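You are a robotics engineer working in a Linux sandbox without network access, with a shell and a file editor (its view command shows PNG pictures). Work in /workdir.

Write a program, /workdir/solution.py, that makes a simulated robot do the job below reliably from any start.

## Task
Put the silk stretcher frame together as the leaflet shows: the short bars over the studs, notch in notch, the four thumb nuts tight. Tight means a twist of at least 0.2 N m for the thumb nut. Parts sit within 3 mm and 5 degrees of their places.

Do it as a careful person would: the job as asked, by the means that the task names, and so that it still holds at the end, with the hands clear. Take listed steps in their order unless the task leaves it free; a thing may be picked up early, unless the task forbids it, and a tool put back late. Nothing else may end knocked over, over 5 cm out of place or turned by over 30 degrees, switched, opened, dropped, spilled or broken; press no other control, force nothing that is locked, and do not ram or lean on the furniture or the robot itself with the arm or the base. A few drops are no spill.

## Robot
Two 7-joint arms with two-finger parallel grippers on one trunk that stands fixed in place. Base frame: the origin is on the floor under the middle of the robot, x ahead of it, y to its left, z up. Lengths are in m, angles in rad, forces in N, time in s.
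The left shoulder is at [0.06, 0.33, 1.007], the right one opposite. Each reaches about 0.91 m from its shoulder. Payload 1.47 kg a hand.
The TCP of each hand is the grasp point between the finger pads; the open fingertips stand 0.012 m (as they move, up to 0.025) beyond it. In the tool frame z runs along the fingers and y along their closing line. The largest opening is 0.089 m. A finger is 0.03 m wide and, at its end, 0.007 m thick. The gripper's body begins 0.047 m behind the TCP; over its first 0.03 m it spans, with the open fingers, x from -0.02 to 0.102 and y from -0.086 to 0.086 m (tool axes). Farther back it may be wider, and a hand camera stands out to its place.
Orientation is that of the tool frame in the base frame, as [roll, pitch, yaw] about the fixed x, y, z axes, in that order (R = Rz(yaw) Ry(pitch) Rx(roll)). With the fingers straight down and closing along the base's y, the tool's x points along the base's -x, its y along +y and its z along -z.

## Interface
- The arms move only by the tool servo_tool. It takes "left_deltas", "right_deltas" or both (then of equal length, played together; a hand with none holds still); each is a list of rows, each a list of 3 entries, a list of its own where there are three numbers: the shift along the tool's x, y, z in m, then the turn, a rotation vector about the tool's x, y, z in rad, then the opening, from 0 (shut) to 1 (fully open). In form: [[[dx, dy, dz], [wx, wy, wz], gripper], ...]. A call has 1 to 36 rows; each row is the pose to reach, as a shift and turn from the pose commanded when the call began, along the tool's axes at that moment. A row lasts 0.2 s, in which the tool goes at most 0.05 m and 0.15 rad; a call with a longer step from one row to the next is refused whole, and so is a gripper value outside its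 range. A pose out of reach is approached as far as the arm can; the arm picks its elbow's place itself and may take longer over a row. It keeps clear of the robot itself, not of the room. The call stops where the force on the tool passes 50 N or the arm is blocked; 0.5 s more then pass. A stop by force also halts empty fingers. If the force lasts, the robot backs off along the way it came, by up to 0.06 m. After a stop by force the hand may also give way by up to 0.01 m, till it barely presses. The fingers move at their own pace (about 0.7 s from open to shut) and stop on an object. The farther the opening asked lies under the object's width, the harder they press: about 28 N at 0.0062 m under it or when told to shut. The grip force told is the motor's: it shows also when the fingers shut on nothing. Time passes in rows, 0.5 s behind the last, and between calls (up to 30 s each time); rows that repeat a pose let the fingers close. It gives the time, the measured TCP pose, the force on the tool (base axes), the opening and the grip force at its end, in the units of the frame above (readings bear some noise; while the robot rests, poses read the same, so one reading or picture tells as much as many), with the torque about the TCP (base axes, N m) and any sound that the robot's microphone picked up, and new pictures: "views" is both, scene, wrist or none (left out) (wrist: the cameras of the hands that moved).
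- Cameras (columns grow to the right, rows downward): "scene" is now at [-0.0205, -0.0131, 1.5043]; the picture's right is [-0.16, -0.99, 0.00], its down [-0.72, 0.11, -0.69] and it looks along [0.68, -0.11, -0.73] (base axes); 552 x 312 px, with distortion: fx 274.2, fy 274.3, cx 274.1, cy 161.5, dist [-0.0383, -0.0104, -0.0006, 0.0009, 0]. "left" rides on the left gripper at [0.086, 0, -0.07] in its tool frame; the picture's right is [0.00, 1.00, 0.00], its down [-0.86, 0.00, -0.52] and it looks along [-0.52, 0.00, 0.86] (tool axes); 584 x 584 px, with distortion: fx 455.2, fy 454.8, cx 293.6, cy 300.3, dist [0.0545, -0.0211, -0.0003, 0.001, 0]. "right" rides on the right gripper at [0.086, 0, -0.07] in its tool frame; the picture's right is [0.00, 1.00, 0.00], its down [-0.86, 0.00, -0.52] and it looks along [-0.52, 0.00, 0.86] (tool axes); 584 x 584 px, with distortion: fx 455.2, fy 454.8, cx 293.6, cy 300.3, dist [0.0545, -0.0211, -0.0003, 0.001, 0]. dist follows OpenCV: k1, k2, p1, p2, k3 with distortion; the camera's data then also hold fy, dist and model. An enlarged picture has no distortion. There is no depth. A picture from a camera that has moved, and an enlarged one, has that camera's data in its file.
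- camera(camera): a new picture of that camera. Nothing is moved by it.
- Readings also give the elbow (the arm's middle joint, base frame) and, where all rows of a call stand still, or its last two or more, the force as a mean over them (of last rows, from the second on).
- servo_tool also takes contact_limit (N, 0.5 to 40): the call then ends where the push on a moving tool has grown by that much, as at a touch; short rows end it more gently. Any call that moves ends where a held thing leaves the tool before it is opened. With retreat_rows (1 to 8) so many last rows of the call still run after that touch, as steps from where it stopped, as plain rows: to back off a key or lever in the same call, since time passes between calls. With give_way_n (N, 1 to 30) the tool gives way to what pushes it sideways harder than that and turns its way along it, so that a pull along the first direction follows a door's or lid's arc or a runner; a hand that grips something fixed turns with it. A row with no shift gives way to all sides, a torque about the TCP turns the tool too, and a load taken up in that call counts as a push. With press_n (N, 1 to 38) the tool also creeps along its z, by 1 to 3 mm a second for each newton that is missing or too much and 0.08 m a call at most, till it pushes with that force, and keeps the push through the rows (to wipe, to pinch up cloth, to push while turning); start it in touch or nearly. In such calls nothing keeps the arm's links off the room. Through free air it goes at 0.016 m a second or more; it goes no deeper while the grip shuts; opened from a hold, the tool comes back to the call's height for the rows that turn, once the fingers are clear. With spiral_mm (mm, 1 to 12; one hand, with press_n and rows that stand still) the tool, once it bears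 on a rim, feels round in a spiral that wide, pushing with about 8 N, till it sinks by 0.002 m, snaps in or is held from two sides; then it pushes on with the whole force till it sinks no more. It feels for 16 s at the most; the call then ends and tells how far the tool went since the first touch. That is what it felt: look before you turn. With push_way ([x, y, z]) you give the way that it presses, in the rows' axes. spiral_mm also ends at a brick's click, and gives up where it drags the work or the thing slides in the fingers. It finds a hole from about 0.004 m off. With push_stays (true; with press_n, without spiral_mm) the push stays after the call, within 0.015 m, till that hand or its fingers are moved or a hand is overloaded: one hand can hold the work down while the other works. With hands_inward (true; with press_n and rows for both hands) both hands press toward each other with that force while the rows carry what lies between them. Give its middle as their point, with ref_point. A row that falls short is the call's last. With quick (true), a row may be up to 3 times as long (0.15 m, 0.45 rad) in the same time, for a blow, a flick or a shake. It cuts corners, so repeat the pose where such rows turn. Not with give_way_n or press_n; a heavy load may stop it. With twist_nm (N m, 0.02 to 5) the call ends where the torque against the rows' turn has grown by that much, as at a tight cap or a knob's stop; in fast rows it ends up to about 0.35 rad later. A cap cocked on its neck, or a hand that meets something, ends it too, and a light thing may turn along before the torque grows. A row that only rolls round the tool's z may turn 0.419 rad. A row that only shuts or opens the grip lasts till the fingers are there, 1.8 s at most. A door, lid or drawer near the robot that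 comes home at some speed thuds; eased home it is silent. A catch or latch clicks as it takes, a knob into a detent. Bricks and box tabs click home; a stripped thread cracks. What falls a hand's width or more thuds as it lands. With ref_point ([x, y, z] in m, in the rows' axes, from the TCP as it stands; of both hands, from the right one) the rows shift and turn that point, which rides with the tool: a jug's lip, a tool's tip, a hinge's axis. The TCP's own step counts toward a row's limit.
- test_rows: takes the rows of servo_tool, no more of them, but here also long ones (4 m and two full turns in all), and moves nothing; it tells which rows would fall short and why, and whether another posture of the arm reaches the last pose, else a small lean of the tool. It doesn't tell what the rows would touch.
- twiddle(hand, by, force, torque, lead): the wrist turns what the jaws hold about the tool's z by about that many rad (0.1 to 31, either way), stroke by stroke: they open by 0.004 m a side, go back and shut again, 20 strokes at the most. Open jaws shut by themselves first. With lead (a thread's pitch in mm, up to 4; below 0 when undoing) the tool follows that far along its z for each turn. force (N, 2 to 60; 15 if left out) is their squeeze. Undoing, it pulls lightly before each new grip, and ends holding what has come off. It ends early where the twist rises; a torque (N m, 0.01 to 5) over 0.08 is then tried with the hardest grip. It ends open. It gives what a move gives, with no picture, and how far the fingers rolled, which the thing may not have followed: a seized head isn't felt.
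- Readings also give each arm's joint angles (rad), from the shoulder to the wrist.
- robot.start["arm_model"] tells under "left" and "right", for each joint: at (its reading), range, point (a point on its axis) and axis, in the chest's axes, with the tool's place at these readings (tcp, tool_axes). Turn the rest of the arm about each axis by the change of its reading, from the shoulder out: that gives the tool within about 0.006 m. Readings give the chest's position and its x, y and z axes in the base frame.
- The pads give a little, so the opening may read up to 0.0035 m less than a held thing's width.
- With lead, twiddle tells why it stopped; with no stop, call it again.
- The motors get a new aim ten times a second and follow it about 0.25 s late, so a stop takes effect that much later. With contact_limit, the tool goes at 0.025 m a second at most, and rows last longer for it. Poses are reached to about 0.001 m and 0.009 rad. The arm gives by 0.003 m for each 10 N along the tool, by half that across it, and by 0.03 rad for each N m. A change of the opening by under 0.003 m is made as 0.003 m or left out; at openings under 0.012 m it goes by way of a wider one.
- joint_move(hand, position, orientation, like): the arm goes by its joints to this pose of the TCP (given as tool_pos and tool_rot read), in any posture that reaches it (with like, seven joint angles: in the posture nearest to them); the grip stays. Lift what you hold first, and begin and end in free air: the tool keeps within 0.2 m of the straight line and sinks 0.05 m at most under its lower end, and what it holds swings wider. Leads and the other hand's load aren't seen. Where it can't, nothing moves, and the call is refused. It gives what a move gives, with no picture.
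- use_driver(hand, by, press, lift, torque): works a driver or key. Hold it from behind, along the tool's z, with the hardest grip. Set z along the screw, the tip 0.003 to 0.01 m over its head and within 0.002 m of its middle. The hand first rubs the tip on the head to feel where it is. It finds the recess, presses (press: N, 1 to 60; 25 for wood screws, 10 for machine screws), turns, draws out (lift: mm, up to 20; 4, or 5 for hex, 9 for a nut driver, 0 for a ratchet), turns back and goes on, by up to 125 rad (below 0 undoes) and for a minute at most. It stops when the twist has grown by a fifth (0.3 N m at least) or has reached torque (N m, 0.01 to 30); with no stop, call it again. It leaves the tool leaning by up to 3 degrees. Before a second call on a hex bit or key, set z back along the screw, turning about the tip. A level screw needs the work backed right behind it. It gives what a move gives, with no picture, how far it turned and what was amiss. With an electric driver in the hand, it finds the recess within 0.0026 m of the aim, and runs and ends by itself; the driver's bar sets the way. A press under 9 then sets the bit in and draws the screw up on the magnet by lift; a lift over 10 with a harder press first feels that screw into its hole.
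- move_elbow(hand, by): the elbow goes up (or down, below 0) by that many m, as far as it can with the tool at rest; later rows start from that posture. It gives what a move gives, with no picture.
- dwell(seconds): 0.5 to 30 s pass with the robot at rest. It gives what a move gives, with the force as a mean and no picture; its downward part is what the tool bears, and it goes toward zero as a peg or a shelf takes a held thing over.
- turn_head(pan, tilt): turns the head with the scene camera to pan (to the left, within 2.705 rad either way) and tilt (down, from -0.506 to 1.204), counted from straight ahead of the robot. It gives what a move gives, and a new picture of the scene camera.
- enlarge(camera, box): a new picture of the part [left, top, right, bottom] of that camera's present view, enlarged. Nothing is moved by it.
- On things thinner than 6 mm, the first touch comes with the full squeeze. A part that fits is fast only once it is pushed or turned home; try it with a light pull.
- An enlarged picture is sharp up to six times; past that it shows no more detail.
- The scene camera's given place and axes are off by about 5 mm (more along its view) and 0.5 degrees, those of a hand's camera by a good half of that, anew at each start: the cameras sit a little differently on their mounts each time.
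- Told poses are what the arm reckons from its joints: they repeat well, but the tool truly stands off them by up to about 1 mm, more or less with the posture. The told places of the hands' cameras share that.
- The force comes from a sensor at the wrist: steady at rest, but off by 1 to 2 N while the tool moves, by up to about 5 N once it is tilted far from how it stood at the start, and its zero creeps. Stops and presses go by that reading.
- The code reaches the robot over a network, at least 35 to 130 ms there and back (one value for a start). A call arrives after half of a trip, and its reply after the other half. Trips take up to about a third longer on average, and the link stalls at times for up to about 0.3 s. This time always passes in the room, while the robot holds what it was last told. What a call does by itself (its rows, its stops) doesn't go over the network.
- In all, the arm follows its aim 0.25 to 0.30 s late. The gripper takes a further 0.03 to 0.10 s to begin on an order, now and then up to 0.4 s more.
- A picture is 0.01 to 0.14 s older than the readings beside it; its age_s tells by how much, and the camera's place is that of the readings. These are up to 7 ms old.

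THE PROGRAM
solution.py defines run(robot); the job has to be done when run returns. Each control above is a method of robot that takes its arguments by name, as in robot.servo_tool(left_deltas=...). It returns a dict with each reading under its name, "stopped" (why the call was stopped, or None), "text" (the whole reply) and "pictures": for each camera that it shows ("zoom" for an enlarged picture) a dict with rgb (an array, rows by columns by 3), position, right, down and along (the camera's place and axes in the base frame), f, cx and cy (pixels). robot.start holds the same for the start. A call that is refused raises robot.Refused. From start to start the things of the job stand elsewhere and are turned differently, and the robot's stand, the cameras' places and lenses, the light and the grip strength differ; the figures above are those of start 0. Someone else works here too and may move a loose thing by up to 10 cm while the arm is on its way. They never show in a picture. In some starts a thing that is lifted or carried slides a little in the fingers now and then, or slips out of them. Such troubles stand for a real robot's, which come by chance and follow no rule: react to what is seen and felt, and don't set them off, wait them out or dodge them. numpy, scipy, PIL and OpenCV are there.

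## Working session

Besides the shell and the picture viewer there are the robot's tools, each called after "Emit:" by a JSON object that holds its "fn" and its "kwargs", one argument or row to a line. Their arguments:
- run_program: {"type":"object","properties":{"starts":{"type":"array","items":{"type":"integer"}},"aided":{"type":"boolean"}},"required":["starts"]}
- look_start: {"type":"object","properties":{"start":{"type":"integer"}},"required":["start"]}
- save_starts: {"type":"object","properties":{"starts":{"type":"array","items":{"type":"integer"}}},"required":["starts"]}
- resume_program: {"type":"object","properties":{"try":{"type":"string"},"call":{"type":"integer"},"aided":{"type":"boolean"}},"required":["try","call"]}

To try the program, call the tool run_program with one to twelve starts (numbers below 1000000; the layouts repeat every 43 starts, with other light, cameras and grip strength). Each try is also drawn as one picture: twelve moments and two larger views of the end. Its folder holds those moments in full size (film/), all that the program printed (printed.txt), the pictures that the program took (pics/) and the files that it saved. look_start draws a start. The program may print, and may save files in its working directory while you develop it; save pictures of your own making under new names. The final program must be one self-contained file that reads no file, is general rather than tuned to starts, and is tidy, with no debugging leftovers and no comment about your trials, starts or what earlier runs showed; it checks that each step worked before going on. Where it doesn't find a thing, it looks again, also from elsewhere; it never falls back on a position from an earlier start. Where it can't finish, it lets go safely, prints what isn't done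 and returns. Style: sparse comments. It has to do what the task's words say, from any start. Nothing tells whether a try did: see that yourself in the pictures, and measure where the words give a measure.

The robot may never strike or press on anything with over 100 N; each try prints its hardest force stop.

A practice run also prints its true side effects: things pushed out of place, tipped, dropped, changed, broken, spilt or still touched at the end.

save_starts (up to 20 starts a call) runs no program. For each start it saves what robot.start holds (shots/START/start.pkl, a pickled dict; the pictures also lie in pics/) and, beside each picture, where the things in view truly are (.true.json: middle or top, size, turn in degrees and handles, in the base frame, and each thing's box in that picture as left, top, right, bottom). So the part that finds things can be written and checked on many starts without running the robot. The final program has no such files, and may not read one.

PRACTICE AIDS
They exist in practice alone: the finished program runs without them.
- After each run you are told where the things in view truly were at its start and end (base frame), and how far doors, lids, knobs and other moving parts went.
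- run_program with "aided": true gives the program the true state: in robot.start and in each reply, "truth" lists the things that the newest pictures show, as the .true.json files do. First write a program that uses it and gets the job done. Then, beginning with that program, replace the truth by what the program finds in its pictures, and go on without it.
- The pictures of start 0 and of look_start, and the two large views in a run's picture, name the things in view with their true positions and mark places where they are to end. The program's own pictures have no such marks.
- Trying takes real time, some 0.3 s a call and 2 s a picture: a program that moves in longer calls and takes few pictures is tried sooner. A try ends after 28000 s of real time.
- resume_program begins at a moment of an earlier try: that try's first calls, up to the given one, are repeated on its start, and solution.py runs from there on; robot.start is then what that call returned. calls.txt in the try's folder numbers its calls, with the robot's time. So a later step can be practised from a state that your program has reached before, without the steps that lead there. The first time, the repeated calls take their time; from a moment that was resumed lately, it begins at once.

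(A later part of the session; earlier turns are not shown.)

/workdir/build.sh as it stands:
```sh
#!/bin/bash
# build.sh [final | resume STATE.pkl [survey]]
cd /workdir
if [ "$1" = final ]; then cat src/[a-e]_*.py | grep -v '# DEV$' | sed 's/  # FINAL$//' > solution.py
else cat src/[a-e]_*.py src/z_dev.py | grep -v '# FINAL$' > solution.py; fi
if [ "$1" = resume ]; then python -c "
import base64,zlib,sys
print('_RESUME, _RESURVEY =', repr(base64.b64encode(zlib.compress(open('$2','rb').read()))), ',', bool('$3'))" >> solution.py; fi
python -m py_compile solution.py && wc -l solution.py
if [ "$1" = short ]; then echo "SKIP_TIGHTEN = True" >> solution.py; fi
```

Emit:
{"fn": "run_program", "kwargs": {
  "starts": [4075,4076,4078,4079,4080,4082,4083,4042,4045,4048,4054,4056]
}}

```text
start 4075: the program ran to its end; ended at 835 s after 380 calls; force stops 0; side effects: none; picture: runs/047_start4075/film.png
truly, at the start (base frame, m): long frame bar middle [0.67, -0.197, 0.914], turned -88.0 degrees; long frame bar middle [0.607, -0.181, 0.914], turned 88.0 degrees; short frame bar middle [0.544, 0.162, 0.909], turned -91.0 degrees; short frame bar middle [0.506, -0.276, 0.909], turned -121.0 degrees; thumb nut middle [0.545, -0.007, 0.907], turned 86.0 degrees; thumb nut middle [0.566, -0.409, 0.907], turned 0.0 degrees; thumb nut middle [0.549, -0.133, 0.907], turned 157.0 degrees; thumb nut middle [0.692, -0.433, 0.907], turned -152.0 degrees
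truly, at the end (base frame, m): long frame bar middle [0.503, -0.001, 0.914], turned -90.0 degrees; long frame bar middle [0.633, -0.001, 0.914], turned 90.0 degrees; short frame bar middle [0.568, 0.114, 0.909], turned 0.0 degrees; short frame bar middle [0.567, -0.116, 0.909], turned -180.0 degrees; thumb nut middle [0.634, 0.114, 0.925], turned 170.0 degrees; thumb nut middle [0.503, 0.114, 0.925], turned 148.0 degrees; thumb nut middle [0.632, -0.116, 0.925], turned -118.0 degrees; thumb nut middle [0.502, -0.116, 0.925], turned -6.0 degrees
The frame is together and its four thumb nuts are tight.

start 4076: the program ran to its end; ended at 1127 s after 524 calls; force stops 0; side effects: none; picture: runs/047_start4076/film.png
truly, at the start (base frame, m): long frame bar middle [0.467, -0.217, 0.914], turned -86.0 degrees; long frame bar middle [0.569, -0.137, 0.914], turned -90.0 degrees; short frame bar middle [0.631, -0.089, 0.909], turned -93.0 degrees; short frame bar middle [0.547, -0.461, 0.909], turned -5.0 degrees; thumb nut middle [0.52, 0.073, 0.907], turned -110.0 degrees; thumb nut middle [0.765, -0.53, 0.907], turned 58.0 degrees; thumb nut middle [0.618, 0.136, 0.907], turned -74.0 degrees; thumb nut middle [0.646, -0.328, 0.907], turned -128.0 degrees
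truly, at the end (base frame, m): long frame bar middle [0.456, -0.12, 0.914], turned -91.0 degrees; long frame bar middle [0.585, -0.121, 0.914], turned -91.0 degrees; short frame bar middle [0.522, -0.006, 0.909], turned -1.0 degrees; short frame bar middle [0.519, -0.235, 0.909], turned 0.0 degrees; thumb nut middle [0.584, -0.236, 0.925], turned -69.0 degrees; thumb nut middle [0.457, -0.005, 0.925], turned 150.0 degrees; thumb nut middle [0.587, -0.006, 0.925], turned 23.0 degrees; thumb nut middle [0.454, -0.235, 0.925], turned 173.0 degrees
Setback: the short bar slipped out of the fingers.
Setback: the short bar slipped out of the fingers.
Setback: the thumb nut slipped out of the fingers.
Setback: the thumb nut slipped out of the fingers.
The frame is together and its four thumb nuts are tight.

start 4078: the program ran to its end; ended at 965 s after 437 calls; force stops 0; side effects: none; picture: runs/047_start4078/film.png
truly, at the start (base frame, m): long frame bar middle [0.65, -0.122, 0.914], turned -103.0 degrees; long frame bar middle [0.571, -0.107, 0.914], turned -89.0 degrees; short frame bar middle [0.589, 0.084, 0.909], turned 0.0 degrees; short frame bar middle [0.587, -0.386, 0.909], turned 27.0 degrees; thumb nut middle [0.651, 0.288, 0.907], turned -84.0 degrees; thumb nut middle [0.498, -0.076, 0.907], turned -94.0 degrees; thumb nut middle [0.703, 0.161, 0.907], turned 59.0 degrees; thumb nut middle [0.496, -0.162, 0.907], turned 40.0 degrees
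truly, at the end (base frame, m): long frame bar middle [0.504, 0.022, 0.914], turned -91.0 degrees; long frame bar middle [0.634, 0.021, 0.914], turned -91.0 degrees; short frame bar middle [0.571, 0.136, 0.909], turned -1.0 degrees; short frame bar middle [0.567, -0.093, 0.909], turned -1.0 degrees; thumb nut middle [0.636, 0.136, 0.925], turned 19.0 degrees; thumb nut middle [0.632, -0.094, 0.925], turned -44.0 degrees; thumb nut middle [0.502, -0.093, 0.925], turned -105.0 degrees; thumb nut middle [0.506, 0.137, 0.925], turned -42.0 degrees
Setback: the thumb nut slipped out of the fingers.
The frame is together and its four thumb nuts are tight.

start 4079: the program ran to its end; ended at 764 s after 347 calls; force stops 0; side effects: none; picture: runs/047_start4079/film.png
truly, at the start (base frame, m): long frame bar middle [0.542, -0.165, 0.914], turned -87.0 degrees; long frame bar middle [0.465, -0.194, 0.914], turned 87.0 degrees; short frame bar middle [0.494, 0.031, 0.909], turned -6.0 degrees; short frame bar middle [0.529, -0.379, 0.909], turned 1.0 degrees; thumb nut middle [0.433, 0.162, 0.907], turned 37.0 degrees; thumb nut middle [0.397, -0.401, 0.907], turned -13.0 degrees; thumb nut middle [0.443, 0.103, 0.907], turned -62.0 degrees; thumb nut middle [0.531, -0.448, 0.907], turned 104.0 degrees
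truly, at the end (base frame, m): long frame bar middle [0.535, -0.169, 0.914], turned -90.0 degrees; long frame bar middle [0.405, -0.168, 0.914], turned 90.0 degrees; short frame bar middle [0.469, -0.054, 0.909], turned -1.0 degrees; short frame bar middle [0.47, -0.283, 0.909], turned -1.0 degrees; thumb nut middle [0.534, -0.054, 0.925], turned 107.0 degrees; thumb nut middle [0.405, -0.283, 0.925], turned 86.0 degrees; thumb nut middle [0.405, -0.053, 0.925], turned -4.0 degrees; thumb nut middle [0.535, -0.284, 0.925], turned -167.0 degrees
The frame is together and its four thumb nuts are tight.

start 4080: the program ran to its end; ended at 815 s after 358 calls; force stops 0; side effects: none; picture: runs/047_start4080/film.png
truly, at the start (base frame, m): long frame bar middle [0.657, -0.157, 0.914], turned -87.0 degrees; long frame bar middle [0.589, -0.213, 0.914], turned -85.0 degrees; short frame bar middle [0.612, 0.263, 0.909], turned -160.0 degrees; short frame bar middle [0.502, -0.357, 0.909], turned -86.0 degrees; thumb nut middle [0.569, 0.066, 0.907], turned 98.0 degrees; thumb nut middle [0.629, -0.407, 0.907], turned 97.0 degrees; thumb nut middle [0.663, 0.134, 0.907], turned 61.0 degrees; thumb nut middle [0.52, -0.092, 0.907], turned -48.0 degrees
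truly, at the end (base frame, m): long frame bar middle [0.635, -0.048, 0.914], turned -90.0 degrees; long frame bar middle [0.505, -0.047, 0.914], turned -90.0 degrees; short frame bar middle [0.571, 0.067, 0.909], turned 180.0 degrees; short frame bar middle [0.569, -0.162, 0.909], turned 0.0 degrees; thumb nut middle [0.504, -0.162, 0.925], turned 164.0 degrees; thumb nut middle [0.506, 0.068, 0.925], turned -128.0 degrees; thumb nut middle [0.636, 0.067, 0.925], turned -148.0 degrees; thumb nut middle [0.635, -0.163, 0.925], turned 25.0 degrees
The frame is together and its four thumb nuts are tight.

start 4082: the program ran to its end; ended at 794 s after 367 calls; force stops 0; side effects: none; picture: runs/047_start4082/film.png
truly, at the start (base frame, m): long frame bar middle [0.659, -0.232, 0.914], turned 84.0 degrees; long frame bar middle [0.574, -0.252, 0.914], turned -81.0 degrees; short frame bar middle [0.564, -0.029, 0.909], turned 0.0 degrees; short frame bar middle [0.59, -0.435, 0.909], turned 0.0 degrees; thumb nut middle [0.558, 0.073, 0.907], turned 50.0 degrees; thumb nut middle [0.661, -0.509, 0.907], turned -48.0 degrees; thumb nut middle [0.693, 0.108, 0.907], turned -110.0 degrees; thumb nut middle [0.554, -0.502, 0.907], turned 139.0 degrees
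truly, at the end (base frame, m): long frame bar middle [0.623, -0.11, 0.914], turned 89.0 degrees; long frame bar middle [0.493, -0.109, 0.914], turned 89.0 degrees; short frame bar middle [0.56, 0.005, 0.909], turned -1.0 degrees; short frame bar middle [0.556, -0.225, 0.909], turned 0.0 degrees; thumb nut middle [0.496, 0.006, 0.925], turned 122.0 degrees; thumb nut middle [0.491, -0.224, 0.925], turned 56.0 degrees; thumb nut middle [0.625, 0.005, 0.925], turned 83.0 degrees; thumb nut middle [0.621, -0.225, 0.925], turned -116.0 degrees
The frame is together and its four thumb nuts are tight.

start 4083: the program ran to its end; ended at 1057 s after 514 calls; force stops 0; side effects: none; picture: runs/047_start4083/film.png
truly, at the start (base frame, m): long frame bar middle [0.552, -0.122, 0.914], turned -89.0 degrees; long frame bar middle [0.476, -0.129, 0.914], turned -94.0 degrees; short frame bar middle [0.32, 0.121, 0.909], turned -98.0 degrees; short frame bar middle [0.396, -0.178, 0.909], turned -96.0 degrees; thumb nut middle [0.341, -0.036, 0.907], turned 68.0 degrees; thumb nut middle [0.392, -0.333, 0.907], turned -45.0 degrees; thumb nut middle [0.434, 0.074, 0.907], turned 22.0 degrees; thumb nut middle [0.329, -0.392, 0.907], turned -2.0 degrees; frame leaflet middle [0.699, -0.2, 1.02], turned -90.0 degrees
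truly, at the end (base frame, m): long frame bar middle [0.481, -0.147, 0.914], turned -90.0 degrees; long frame bar middle [0.35, -0.147, 0.914], turned -90.0 degrees; short frame bar middle [0.415, -0.261, 0.909], turned 180.0 degrees; short frame bar middle [0.416, -0.032, 0.909], turned 0.0 degrees; thumb nut middle [0.481, -0.032, 0.925], turned 148.0 degrees; thumb nut middle [0.35, -0.262, 0.925], turned 44.0 degrees; thumb nut middle [0.351, -0.032, 0.925], turned 80.0 degrees; thumb nut middle [0.481, -0.262, 0.925], turned 109.0 degrees
Setback: a long bar is not where it should be.
Setback: the long bar slipped out of the fingers.
Setback: a long bar is not where it should be.
Setback: the short bar slipped out of the fingers.
Setback: the short bar slipped out of the fingers.
The frame is together and its four thumb nuts are tight.

start 4042: the program ran to its end; ended at 823 s after 387 calls; force stops 0; side effects: none; picture: runs/047_start4042/film.png
truly, at the start (base frame, m): long frame bar middle [0.602, -0.151, 0.914], turned 89.0 degrees; long frame bar middle [0.54, -0.13, 0.914], turned -85.0 degrees; short frame bar middle [0.45, 0.046, 0.909], turned 99.0 degrees; short frame bar middle [0.573, -0.389, 0.909], turned -11.0 degrees; thumb nut middle [0.474, -0.163, 0.907], turned -163.0 degrees; thumb nut middle [0.577, -0.462, 0.907], turned -180.0 degrees; thumb nut middle [0.414, -0.169, 0.907], turned 41.0 degrees; thumb nut middle [0.458, -0.314, 0.907], turned -18.0 degrees
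truly, at the end (base frame, m): long frame bar middle [0.456, 0.02, 0.914], turned 89.0 degrees; long frame bar middle [0.586, 0.018, 0.914], turned -91.0 degrees; short frame bar middle [0.522, 0.134, 0.909], turned 179.0 degrees; short frame bar middle [0.519, -0.096, 0.909], turned 0.0 degrees; thumb nut middle [0.458, 0.135, 0.925], turned -113.0 degrees; thumb nut middle [0.584, -0.097, 0.925], turned -57.0 degrees; thumb nut middle [0.587, 0.133, 0.925], turned 158.0 degrees; thumb nut middle [0.454, -0.095, 0.925], turned 83.0 degrees
The frame is together and its four thumb nuts are tight.

start 4045: the program ran to its end; ended at 913 s after 427 calls; force stops 0; side effects: none; picture: runs/047_start4045/film.png
truly, at the start (base frame, m): long frame bar middle [0.658, -0.218, 0.914], turned -85.0 degrees; long frame bar middle [0.587, -0.176, 0.914], turned -89.0 degrees; short frame bar middle [0.517, 0.118, 0.909], turned -75.0 degrees; short frame bar middle [0.641, -0.452, 0.909], turned 22.0 degrees; thumb nut middle [0.493, -0.106, 0.907], turned -16.0 degrees; thumb nut middle [0.496, -0.232, 0.907], turned 80.0 degrees; thumb nut middle [0.667, 0.002, 0.907], turned 70.0 degrees; thumb nut middle [0.485, -0.331, 0.907], turned 133.0 degrees
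truly, at the end (base frame, m): long frame bar middle [0.633, -0.001, 0.914], turned -91.0 degrees; long frame bar middle [0.503, 0.001, 0.914], turned -91.0 degrees; short frame bar middle [0.57, 0.115, 0.909], turned -1.0 degrees; short frame bar middle [0.566, -0.115, 0.909], turned -1.0 degrees; thumb nut middle [0.501, -0.114, 0.925], turned 54.0 degrees; thumb nut middle [0.632, -0.116, 0.925], turned 164.0 degrees; thumb nut middle [0.635, 0.114, 0.925], turned -173.0 degrees; thumb nut middle [0.506, 0.116, 0.925], turned -92.0 degrees
Setback: a thumb nut is not where it should be.
The frame is together and its four thumb nuts are tight.

start 4048: the program ran to its end; ended at 1062 s after 494 calls; force stops 0; side effects: none; picture: runs/047_start4048/film.png
truly, at the start (base frame, m): long frame bar middle [0.544, 0.014, 0.914], turned 87.0 degrees; long frame bar middle [0.466, -0.018, 0.914], turned -92.0 degrees; short frame bar middle [0.396, 0.18, 0.909], turned -92.0 degrees; short frame bar middle [0.467, -0.288, 0.909], turned -14.0 degrees; thumb nut middle [0.389, -0.016, 0.907], turned 67.0 degrees; thumb nut middle [0.379, -0.211, 0.907], turned 178.0 degrees; thumb nut middle [0.516, -0.206, 0.907], turned -5.0 degrees; thumb nut middle [0.354, -0.137, 0.907], turned -21.0 degrees; frame leaflet middle [0.699, -0.1, 1.02], turned -90.0 degrees
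truly, at the end (base frame, m): long frame bar middle [0.485, 0.168, 0.914], turned 90.0 degrees; long frame bar middle [0.355, 0.169, 0.914], turned -90.0 degrees; short frame bar middle [0.42, 0.283, 0.909], turned 0.0 degrees; short frame bar middle [0.419, 0.053, 0.909], turned 180.0 degrees; thumb nut middle [0.355, 0.284, 0.925], turned -178.0 degrees; thumb nut middle [0.354, 0.054, 0.925], turned -43.0 degrees; thumb nut middle [0.484, 0.053, 0.925], turned 132.0 degrees; thumb nut middle [0.485, 0.283, 0.925], turned 107.0 degrees
Setback: the short bar slipped out of the fingers.
Setback: a short bar is not where it should be.
Setback: a long bar is not where it should be.
Setback: the thumb nut slipped out of the fingers.
The frame is together and its four thumb nuts are tight.

start 4054: the program ran to its end; ended at 841 s after 369 calls; force stops 0; side effects: none; picture: runs/047_start4054/film.png
truly, at the start (base frame, m): long frame bar middle [0.529, -0.154, 0.914], turned -90.0 degrees; long frame bar middle [0.435, -0.179, 0.914], turned -86.0 degrees; short frame bar middle [0.36, 0.011, 0.909], turned -101.0 degrees; short frame bar middle [0.481, -0.385, 0.909], turned 6.0 degrees; thumb nut middle [0.316, -0.214, 0.907], turned 53.0 degrees; thumb nut middle [0.351, -0.464, 0.907], turned -42.0 degrees; thumb nut middle [0.432, 0.037, 0.907], turned -123.0 degrees; thumb nut middle [0.339, -0.276, 0.907], turned -52.0 degrees; frame leaflet middle [0.699, -0.25, 1.02], turned -90.0 degrees
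truly, at the end (base frame, m): long frame bar middle [0.356, 0.222, 0.914], turned -91.0 degrees; long frame bar middle [0.486, 0.22, 0.914], turned -91.0 degrees; short frame bar middle [0.422, 0.336, 0.909], turned -1.0 degrees; short frame bar middle [0.419, 0.106, 0.909], turned 0.0 degrees; thumb nut middle [0.357, 0.337, 0.925], turned -169.0 degrees; thumb nut middle [0.354, 0.107, 0.925], turned 112.0 degrees; thumb nut middle [0.487, 0.335, 0.925], turned 0.0 degrees; thumb nut middle [0.484, 0.105, 0.925], turned 57.0 degrees
Setback: the fingers met something beside a short bar.
The frame is together and its four thumb nuts are tight.

start 4056: the program ran to its end; ended at 931 s after 450 calls; force stops 0; side effects: none; picture: runs/047_start4056/film.png
truly, at the start (base frame, m): long frame bar middle [0.573, -0.195, 0.914], turned -95.0 degrees; long frame bar middle [0.505, -0.303, 0.914], turned -89.0 degrees; short frame bar middle [0.415, -0.085, 0.909], turned 63.0 degrees; short frame bar middle [0.515, -0.502, 0.909], turned -12.0 degrees; thumb nut middle [0.506, 0.06, 0.907], turned 98.0 degrees; thumb nut middle [0.371, -0.497, 0.907], turned -26.0 degrees; thumb nut middle [0.587, 0.148, 0.907], turned 91.0 degrees; thumb nut middle [0.409, -0.395, 0.907], turned -177.0 degrees
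truly, at the end (base frame, m): long frame bar middle [0.405, -0.127, 0.914], turned -90.0 degrees; long frame bar middle [0.535, -0.129, 0.914], turned -90.0 degrees; short frame bar middle [0.47, -0.014, 0.909], turned 179.0 degrees; short frame bar middle [0.469, -0.243, 0.909], turned -1.0 degrees; thumb nut middle [0.535, -0.014, 0.925], turned 162.0 degrees; thumb nut middle [0.534, -0.244, 0.925], turned 93.0 degrees; thumb nut middle [0.405, -0.012, 0.925], turned -100.0 degrees; thumb nut middle [0.405, -0.242, 0.925], turned -67.0 degrees
Setback: the short bar slipped out of the fingers.
Setback: the short bar slipped out of the fingers.
Setback: the thumb nut slipped out of the fingers.
The frame is together and its four thumb nuts are tight.
```

```bash
cd /workdir; for d in runs/047_*; do echo "== $d rack: $(grep racking $d/notes.txt | awk '{printf "%s(%s) ", $4, substr($5,1,1)}') | elbows: $(grep -c ' elbow ' $d/notes.txt) | low: $(grep LOW $d/notes.txt | tail -1 | cut -c1-170)"; grep -E "STOPPED|SOUND|refused" $d/notes.txt | cut -c1-200; done; echo; grep -B14 -A3 "met something" runs/047_start4054/notes.txt | cut -c1-220
```

```text
== runs/047_start4042 rack: 7.3(l) -5.3(l) 2.6(l)  | elbows: 2 | low: 
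== runs/047_start4045 rack: -20.1(r) -1.0(r) 1.4(r)  | elbows: 3 | low: 
== runs/047_start4048 rack: -0.1(l) -2.5(l)  | elbows: 7 | low:   39.9 c21 LOW left [-0.0638, 0.5609, 1.148] [0.946, -1.208, -0.723, 2.094, -0.754, 2.012, 2.429] [0.2992, 0.5199, 1.0996]
 167.4 c92 STOPPED stopped in row 5 (left hand): the held thing left the tool; the commanded pose is now the measured one
 423.5 c231 STOPPED stopped in row 7 (left hand): the held thing left the tool; the commanded pose is now the measured one
== runs/047_start4054 rack: -5.4(l) -1.9(l)  | elbows: 5 | low: 
== runs/047_start4056 rack: 7.9(r) -1.7(r) -9.9(r)  | elbows: 6 | low: 
  83.3 c42 STOPPED stopped in row 11 (right hand): the held thing left the tool; the commanded pose is now the measured one
 182.3 c99 STOPPED stopped in row 4 (right hand): the held thing left the tool; the commanded pose is now the measured one
 381.4 c219 STOPPED stopped in row 5 (left hand): the held thing left the tool; the commanded pose is now the measured one
== runs/047_start4075 rack: 3.9(l) 2.4(l) 2.5(l)  | elbows: 2 | low: 
== runs/047_start4076 rack: 30.8(r) -4.5(r) 3.7(r)  | elbows: 4 | low: 
 217.3 c122 STOPPED stopped in row 5 (left hand): the held thing left the tool; the commanded pose is now the measured one
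 278.6 c151 STOPPED stopped in row 5 (left hand): the held thing left the tool; the commanded pose is now the measured one
 470.7 c255 STOPPED stopped in row 5 (right hand): the held thing left the tool; the commanded pose is now the measured one
 535.9 c284 STOPPED stopped in row 11 (right hand): the held thing left the tool; the commanded pose is now the measured one
== runs/047_start4078 rack: 10.2(l) -7.6(l) 9.4(l)  | elbows: 5 | low: 
 329.0 c181 STOPPED stopped in row 5 (right hand): the held thing left the tool; the commanded pose is now the measured one
== runs/047_start4079 rack: 10.3(r) -8.3(r) -12.1(r)  | elbows: 2 | low: 
== runs/047_start4080 rack: -5.0(r) 1.9(r)  | elbows: 3 | low: 
== runs/047_start4082 rack: -36.1(r) -0.4(r) 7.6(r)  | elbows: 2 | low: 
== runs/047_start4083 rack: 15.5(r) -6.5(r) -1.3(r)  | elbows: 10 | low: 
 202.2 c110 STOPPED stopped in row 3 (right hand): the held thing left the tool; the commanded pose is now the measured one
 333.0 c180 STOPPED stopped in row 5 (right hand): the held thing left the tool; the commanded pose is now the measured one
 412.8 c225 STOPPED stopped in row 8 (left hand): the held thing left the tool; the commanded pose is now the measured one

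  40.7 c20 calibrated right [ -2.72   0.84   1.99  -1.66  -3.75  -2.01 899.19] 20
  49.3 c23 pic v010
  53.0 c25 pic v011
  56.1 c27 pic v012
  59.0 c29 pic v013
  62.8 c31 pic v014
  62.8 c31 calibrated left [  0.29  -1.71  -5.96   0.29   2.49  -5.99 900.18] 18
  62.8 c31 survey 4 8 l[434, -180, 0, -1503, 0, 0] s[481, -385, 0, 106, 0, 0] l[529, -154, 0, 1577, 0, 0] s[361, 11, 0, 1389, 0, 0] n[316, -214, 0, -2, 0, 0] n[339, -277, 0, -233, 0, 0] n[351, -464, 0, 94, 0, 0] n[432, 3
  62.8 c31 site [420. 220.   0.] front 0.290 cost 1.2
  62.8 c31 mark
  62.8 c31 mark
  62.8 c31 take left short [361.    11.25   0.  ] -> [355. -60.   0.] cost 0.4 shift 0 lean 0.0 space 0.034
  72.5 c34 pic v015
  72.5 c34 expect short [-0.94  0.08  0.   -1.33  0.    0.  ] 1.00/1.00/1.00/-/1.00/1.00
  75.8 c36 SETBACK the fingers met something beside a short bar
  78.8 c38 mark
  81.6 c40 pic v016
  83.9 c42 pic v017
```

```bash
cd /workdir; grep -A14 "met something" runs/047_start4054/notes.txt | cut -c1-330; sed -n 31,38p runs/047_start4054/calls.txt; grep -h " elbow " runs/047_*/notes.txt | awk '{print $6, $8}' | sort -n | head -5; cat dev/t21.py
```

```text
  75.8 c36 SETBACK the fingers met something beside a short bar
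  78.8 c38 mark
  81.6 c40 pic v016
  83.9 c42 pic v017
 100.3 c46 elbow right -0.197 1.227 -> 1.273 [ 1.33 -0.88 -0.62  2.   -0.49  1.88 -1.96] [ 0.63 -0.63 -0.32  2.03 -0.18  1.71 -2.36] [ 0.35 -0.3   0.25] [-0.4  0.3  0.5] False
 100.3 c47 pic v018
 102.7 c49 pic v019
 113.8 c52 pic v020
 115.7 c54 pic v021
 115.7 c54 made out short [ 395.04   92.32   -0.63 1388.09    1.57  -16.12] 0.016193408531610946 1.0
 115.7 c54 survey 4 8 l[435, -179, 0, -1504, 0, 0] s[482, -385, 0, 106, 0, 0] l[529, -154, 0, 1576, 0, 0] n[316, -214, 0, -2, 0, 0] n[339, -277, 0, -233, 0, 0] n[351, -464, 0, 94, 0, 0] n[433, 37, 0, 14, 0, 0] s[395, 92, 0, 1388, 0, 0]
 115.7 c54 mark
 115.7 c54 mark
 115.7 c54 take left short [394.9   92.36   0.  ] -> [355. -60.   0.] cost 0.6 shift 0 lean 0.0 space 0.026
 122.8 c56 pic v022
31 62.8 s camera
32 70.7 s servo_tool
33 72.5 s servo_tool
34 72.6 s camera
35 73.8 s servo_tool
36 75.8 s servo_tool
37 76.8 s servo_tool
38 78.8 s servo_tool
1.148 1.274
1.171 1.277
1.176 1.273
1.197 1.270
1.202 1.268
import numpy as np
ends = {
1000: ([(442,-168),(572,-170)], [(508,-54),(507,-284)], [(573,-55),(442,-283),(443,-53),(572,-285)]),
1003: ([(406,-130),(536,-132)], [(472,-16),(469,-246)], [(537,-17),(534,-247),(407,-15),(405,-245)]),
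1007: ([(504,-17),(634,-19)], [(569,97),(569,-133)], [(504,-132),(505,98),(634,96),(634,-134)]),
1010: ([(586,-51),(455,-49)], [(520,-165),(521,65)], [(455,-164),(585,-166),(586,64),(456,66)]),
1014: ([(384,181),(514,178)], [(451,294),(448,64)], [(386,296),(513,63),(516,293),(383,66)]),
1017: ([(624,29),(493,32)], [(560,145),(557,-84)], [(495,147),(492,-83),(625,144),(622,-86)]),
1021: ([(333,213),(463,212)], [(399,327),(398,97)], [(334,328),(463,97),(464,327),(333,98)]),
1024: ([(406,-206),(536,-208)], [(472,-92),(470,-322)], [(537,-93),(535,-323),(404,-321),(408,-91)]),
1028: ([(582,-100),(452,-99)], [(517,15),(517,-214)], [(582,15),(582,-215),(452,16),(452,-214)]),
1031: ([(503,-59),(633,-62)], [(569,54),(566,-175)], [(634,53),(504,56),(501,-174),(631,-177)]),
1035: ([(633,-1),(503,0)], [(569,114),(567,-116)], [(502,-115),(504,115),(634,114),(632,-116)]),
1038: ([(483,176),(353,177)], [(420,291),(417,62)], [(355,292),(485,291),(482,61),(352,62)]),
}
ideal = np.array([(-65,0),(65,0),(0,115),(0,-115),(65,115),(65,-115),(-65,115),(-65,-115)], float)
for s, (l, sh, n) in ends.items():
    l, sh, n = (np.array(a, float) for a in (l, sh, n))
    worst = 0
    for bar in l:
        mine = n[np.argsort(abs(n[:, 0] - bar[0]))[:2]]
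        mine = mine[np.argsort(mine[:, 1])]
        v = (mine[1] - mine[0]) / np.linalg.norm(mine[1] - mine[0])
        R = np.array([[v[1], -v[0]], v])
        local = (np.vstack([l, sh, n]) - bar) @ R.T
        local[:, 0] -= 65 * np.sign(local[:, 0].mean())
        worst = max(worst, np.linalg.norm(local[:, None] - ideal, axis=-1).min(1).max())
    print(s, f"worst offset from an ideal frame on either long bar: {worst:.1f} mm")
```

```bash
cd /workdir; ./build.sh final; grep -nE "note\(|dev_|DEV|SKIP|FORCE_PULL|FINAL|FAULT|open\(|pickle|imwrite|truth" solution.py; python -m pyflakes solution.py 2>&1 | head; awk 'length>150' solution.py | wc -l; grep -n "^\s*#" solution.py; sed -n '/def measure_racking/,$p' solution.py; cp solution.py dev/final_b.py
```

```text
1830 solution.py
python3.13: No module named pyflakes
0
12:# Parts (m). A part's frame lies under its middle, with x along a bar.
27:# The least pull (N) that shows a corner of the frame hanging on the hand.
29:# Angles (rad) by which the joints give, and by which the finished frame may be out of square.
32:# Heights count from the bench top. Its rough height serves until each arm has measured it.
35:# Where the hands look from, in two rounds: beyond the bench's edge, outward, height, wrist angle.
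40:# Robot
46:# Corners of the hand in its own axes, and the ground that the closed fingers need beside a part.
276:        # Of a side face that looks narrow, the upper or the lower edge may show.
768:        # The position readings are brought into line with the camera's told place.
1157:    # What is known
1208:    # Moving about
1244:    # Looking
1281:            # What is missing may lie under a bar that has fallen across it.
1365:            # A nut is too small to tell its distance, so its slide is taken to go straight down.
1382:    # Taking and putting
1412:            # The part is not lifted yet, so any further height or tilt that a free fit finds is the fit's own error.
1541:                # The frame comes up with the part, so that has caught after all.
1549:    # The leaflet's steps
    def measure_racking(self, arm):
        """The angle by which the long bars fail to lie abreast, and the yaw that the short bars have when they do."""
        nuts = self.mounted("nut")
        self.inspect(arm, self.of("long") + self.mounted("short"))
        for nut in nuts:
            nut.state[[X, Y]] = nearest(self.studs(), nut.pos)[:2]
        one, other = self.of("long")
        square = one.yaw + wrap(other.yaw - one.yaw, np.pi) / 2 + np.pi / 2
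        return wrap(np.arctan2(*(one.pos - other.pos)[1::-1]) - square, np.pi), square

    def is_square(self, arm):
        return abs(self.measure_racking(arm)[0]) < RACKING_LIMIT

    def square_frame(self, arm):
        """The notches have play, so a short bar is turned till the frame is square; tightening will add its twist."""
        for attempt in range(4):
            angle, square = self.measure_racking(arm)
            error = angle + TIGHTENING_TWIST
            if abs(error) < 0.006:
                return
            self.hold_frame(arm)
            aim = square - TIGHTENING_TWIST - (0.5 * error if attempt else 0.0)
            yaw = arm.yaw + wrap(aim - arm.yaw, np.pi)
            arm.go((arm.pos, yaw - np.copysign(NOTCH_PLAY, error), 0.0))
            arm.go((arm.pos, yaw, 0.0))
            self.let_go(arm)

    def reach_round(self, arm, nut):
        """Measures a mounted nut from two sides and puts the open fingers round it. Gives the hand's pose."""
        self.handled = nut
        arm.opening = LOOK_OPENING
        above = np.array([*nut.pos[:2], TRAVEL + 0.01])
        self.travel(arm, above, arm.yaw_for(above, -1.5))
        views = [arm.look()]
        arm.go((above, arm.yaw_for(above, 1.5), 0.0))
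        views.append(arm.look())
        fits = [locate(nut, view, 0.007) for view in views]
        if not all(map(borne_out, fits)):
            raise Setback("a thumb nut is not on its stud")
        for edges in fits:
            edges.part = nut
        adjust(fits, [([(nut.state, index)], 0.01) for index in (X, Y, Z)], 8)
        pos = np.array([*nut.pos[:2], HEIGHT["short"] + 0.005 + TIP_LENGTH])
        start = pos, arm.yaw_for(pos, 1.5), 0.0
        arm.opening = STROKE_OPENING
        if arm.lower(start, step=0.004) > 0.003:
            raise Setback("the fingers met something beside a thumb nut")
        return start

    def loosen(self, arm, nut):
        self.reach_round(arm, nut)
        self.tight = without(self.tight, nut)
        arm.servo(rolls(0.0, 3.0, STROKE_OPENING) + rolls(3.0, 0.0, 0.0))
        self.let_go(arm)

    def tighten(self, arm, nut):
        """Screws a nut down stroke by stroke, and pulls it tight."""
        start = self.reach_round(arm, nut)
        for _ in range(12):
            resisted = arm.servo(2 * (rolls(0.0, 3.0, 0.0) + rolls(3.0, 0.0, STROKE_OPENING)), twist_nm=0.1)
            if resisted and self.pull_tight(arm, start):
                break
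        else:
            raise Setback("a thumb nut does not get tight")
        arm.rise_to(TRAVEL + 0.01)
        nut.state[Z] = HEIGHT["short"]
        seen = self.expect(nut, arm.look(), 0.005)
        if apart(seen.pos, nut.pos) > 0.0018:
            raise Setback("a thumb nut has stuck above the bar")
        self.tight.append(nut)

    def pull_tight(self, arm, start):
        """Turns on in small steps, reading the twist at rest; ends open at `start`. Gives whether it is tight."""
        arm.set_opening(STROKE_OPENING)
        arm.go(start)
        slack = arm.torque[2]
        arm.set_opening(0.0)
        twists = []
        while len(twists) < 36 and not (twists and max(twists) > TWIST_WANTED):
            arm.servo([arm.row(spin=[0.0, 0.0, 0.03])])
            twists.append(arm.torque[2] - slack)
        arm.set_opening(STROKE_OPENING)
        arm.go(start)
        return max(twists) > TWIST_NEEDED

    def turn_nuts(self, action, nuts):
        """Each hand works the nuts on its side while the other keeps the frame from turning."""
        for arm, helper in itertools.permutations(self.arms):
            share = [nut for nut in nuts if arm.side * (nut.pos[1] - self.site.centre[1]) > 0]
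            if share:
                self.hold_frame(helper)
                for nut in share:
                    action(arm, nut)
                self.let_go(helper)

    def tighten_nuts(self):
        """Squares the frame and tightens it. If it is clamped out of square, the nuts are slackened first."""
        arm = max(self.arms, key=lambda arm: arm.spare_reach(*self.site.viewpoint))
        if self.tight and not self.is_square(arm):
            self.turn_nuts(self.loosen, self.mounted("nut"))
            self.tight = []
        if not self.tight:
            self.square_frame(arm)
        self.turn_nuts(self.tighten, without(self.mounted("nut"), *self.tight))
        if not self.is_square(arm):
            raise Setback("the frame is out of square")

    def assemble(self):
        if not self.board:
            self.find_bench()
        self.survey()
        if self.mounted("short"):
            self.site = Site(*np.mean([bar.pos[:2] for bar in self.of("long")], axis=0))
        elif not self.site:
            self.site = self.planner.choose_site(self.parts)
        self.unstack()
        while self.loose("short"):
            self.clear_site()
            self.lay_long_bars()
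            self.seat_short_bar()
        while self.loose("nut"):
            self.start_nut()
        self.tighten_nuts()
        if not self.survey():
            raise Setback("not all parts are to be seen")
        if self.left_to_do():
            raise Setback("the last look shows that something is left to do")

    def lay_down_load(self, arm):
        """Puts the held part on the nearest free spot that the arm gets to."""
        part = arm.load
        pitch = arm.load_pitch if part.kind == "nut" and abs(arm.load_pitch) > 0.6 else 0.0
        for spot in itertools.islice(self.planner.spots(part, self.parts, self.reserved(part)), 0, 600, 12):
            spot = Part(part.kind, spot.pos, spot.yaw, pitch, part.roll).rest_at(spot.pos)
            stance = self.planner.stance(arm, spot, 0.0, 0.0, without(self.parts, part))
            if stance.cost + self.planner.spot_cost(part, spot) < 4:
                try:
                    self.travel(arm, *arm.pose_for(spot, stance.yaw, 0.05))
                    return self.put_down(arm, spot)
                except Setback as setback:
                    print(f"Setback: {setback}.")
                    if not arm.load:
                        return

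    def free_hands(self):
        """Sets down whatever is held and lifts the hands well clear. The part last handled has to be found anew."""
        for arm in self.arms:
            if arm.load and arm.load.heights()[0] > 0.005:
                self.lay_down_load(arm)
            if arm.pos[2] < 0.12:
                arm.release()
                arm.follow([(np.array([*arm.pos[:2], 0.125]), arm.yaw, arm.lean)], 0.015)
        self.parts, self.handled = without(self.parts, self.handled), None

    def start_over(self, attempt):
        """Prepares a new attempt, which looks from slightly other places than the last."""
        self.free_hands()
        self.sidestep = -0.01 * heading(0.75 * (2 * attempt % 5 - 2))

    def withdraw(self):
        self.free_hands()
        for arm in sorted(self.arms, key=lambda arm: -arm.side * arm.pos[1]) if self.board else ():
            self.park(arm)


def run(robot):
    job = Job(robot)
    troubles, setbacks = (Setback, robot.Refused, ValueError, IndexError), []
    while len(setbacks) < 30 and not (setbacks and setbacks.count(setbacks[-1]) > 5):
        try:
            if setbacks:
                job.start_over(len(setbacks))
            job.assemble()
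            print("The frame is together and its four thumb nuts are tight.")
            break
        except troubles as setback:
            print(f"Setback: {setback}.")
            setbacks.append((str(setback), job.left_to_do()))
    else:
        print(f"Not done. Left are {job.left_to_do() or 'the last checks'}.")
    for _ in range(3):
        try:
            return job.withdraw()
        except troubles as setback:
            print(f"Setback: {setback}.")
```

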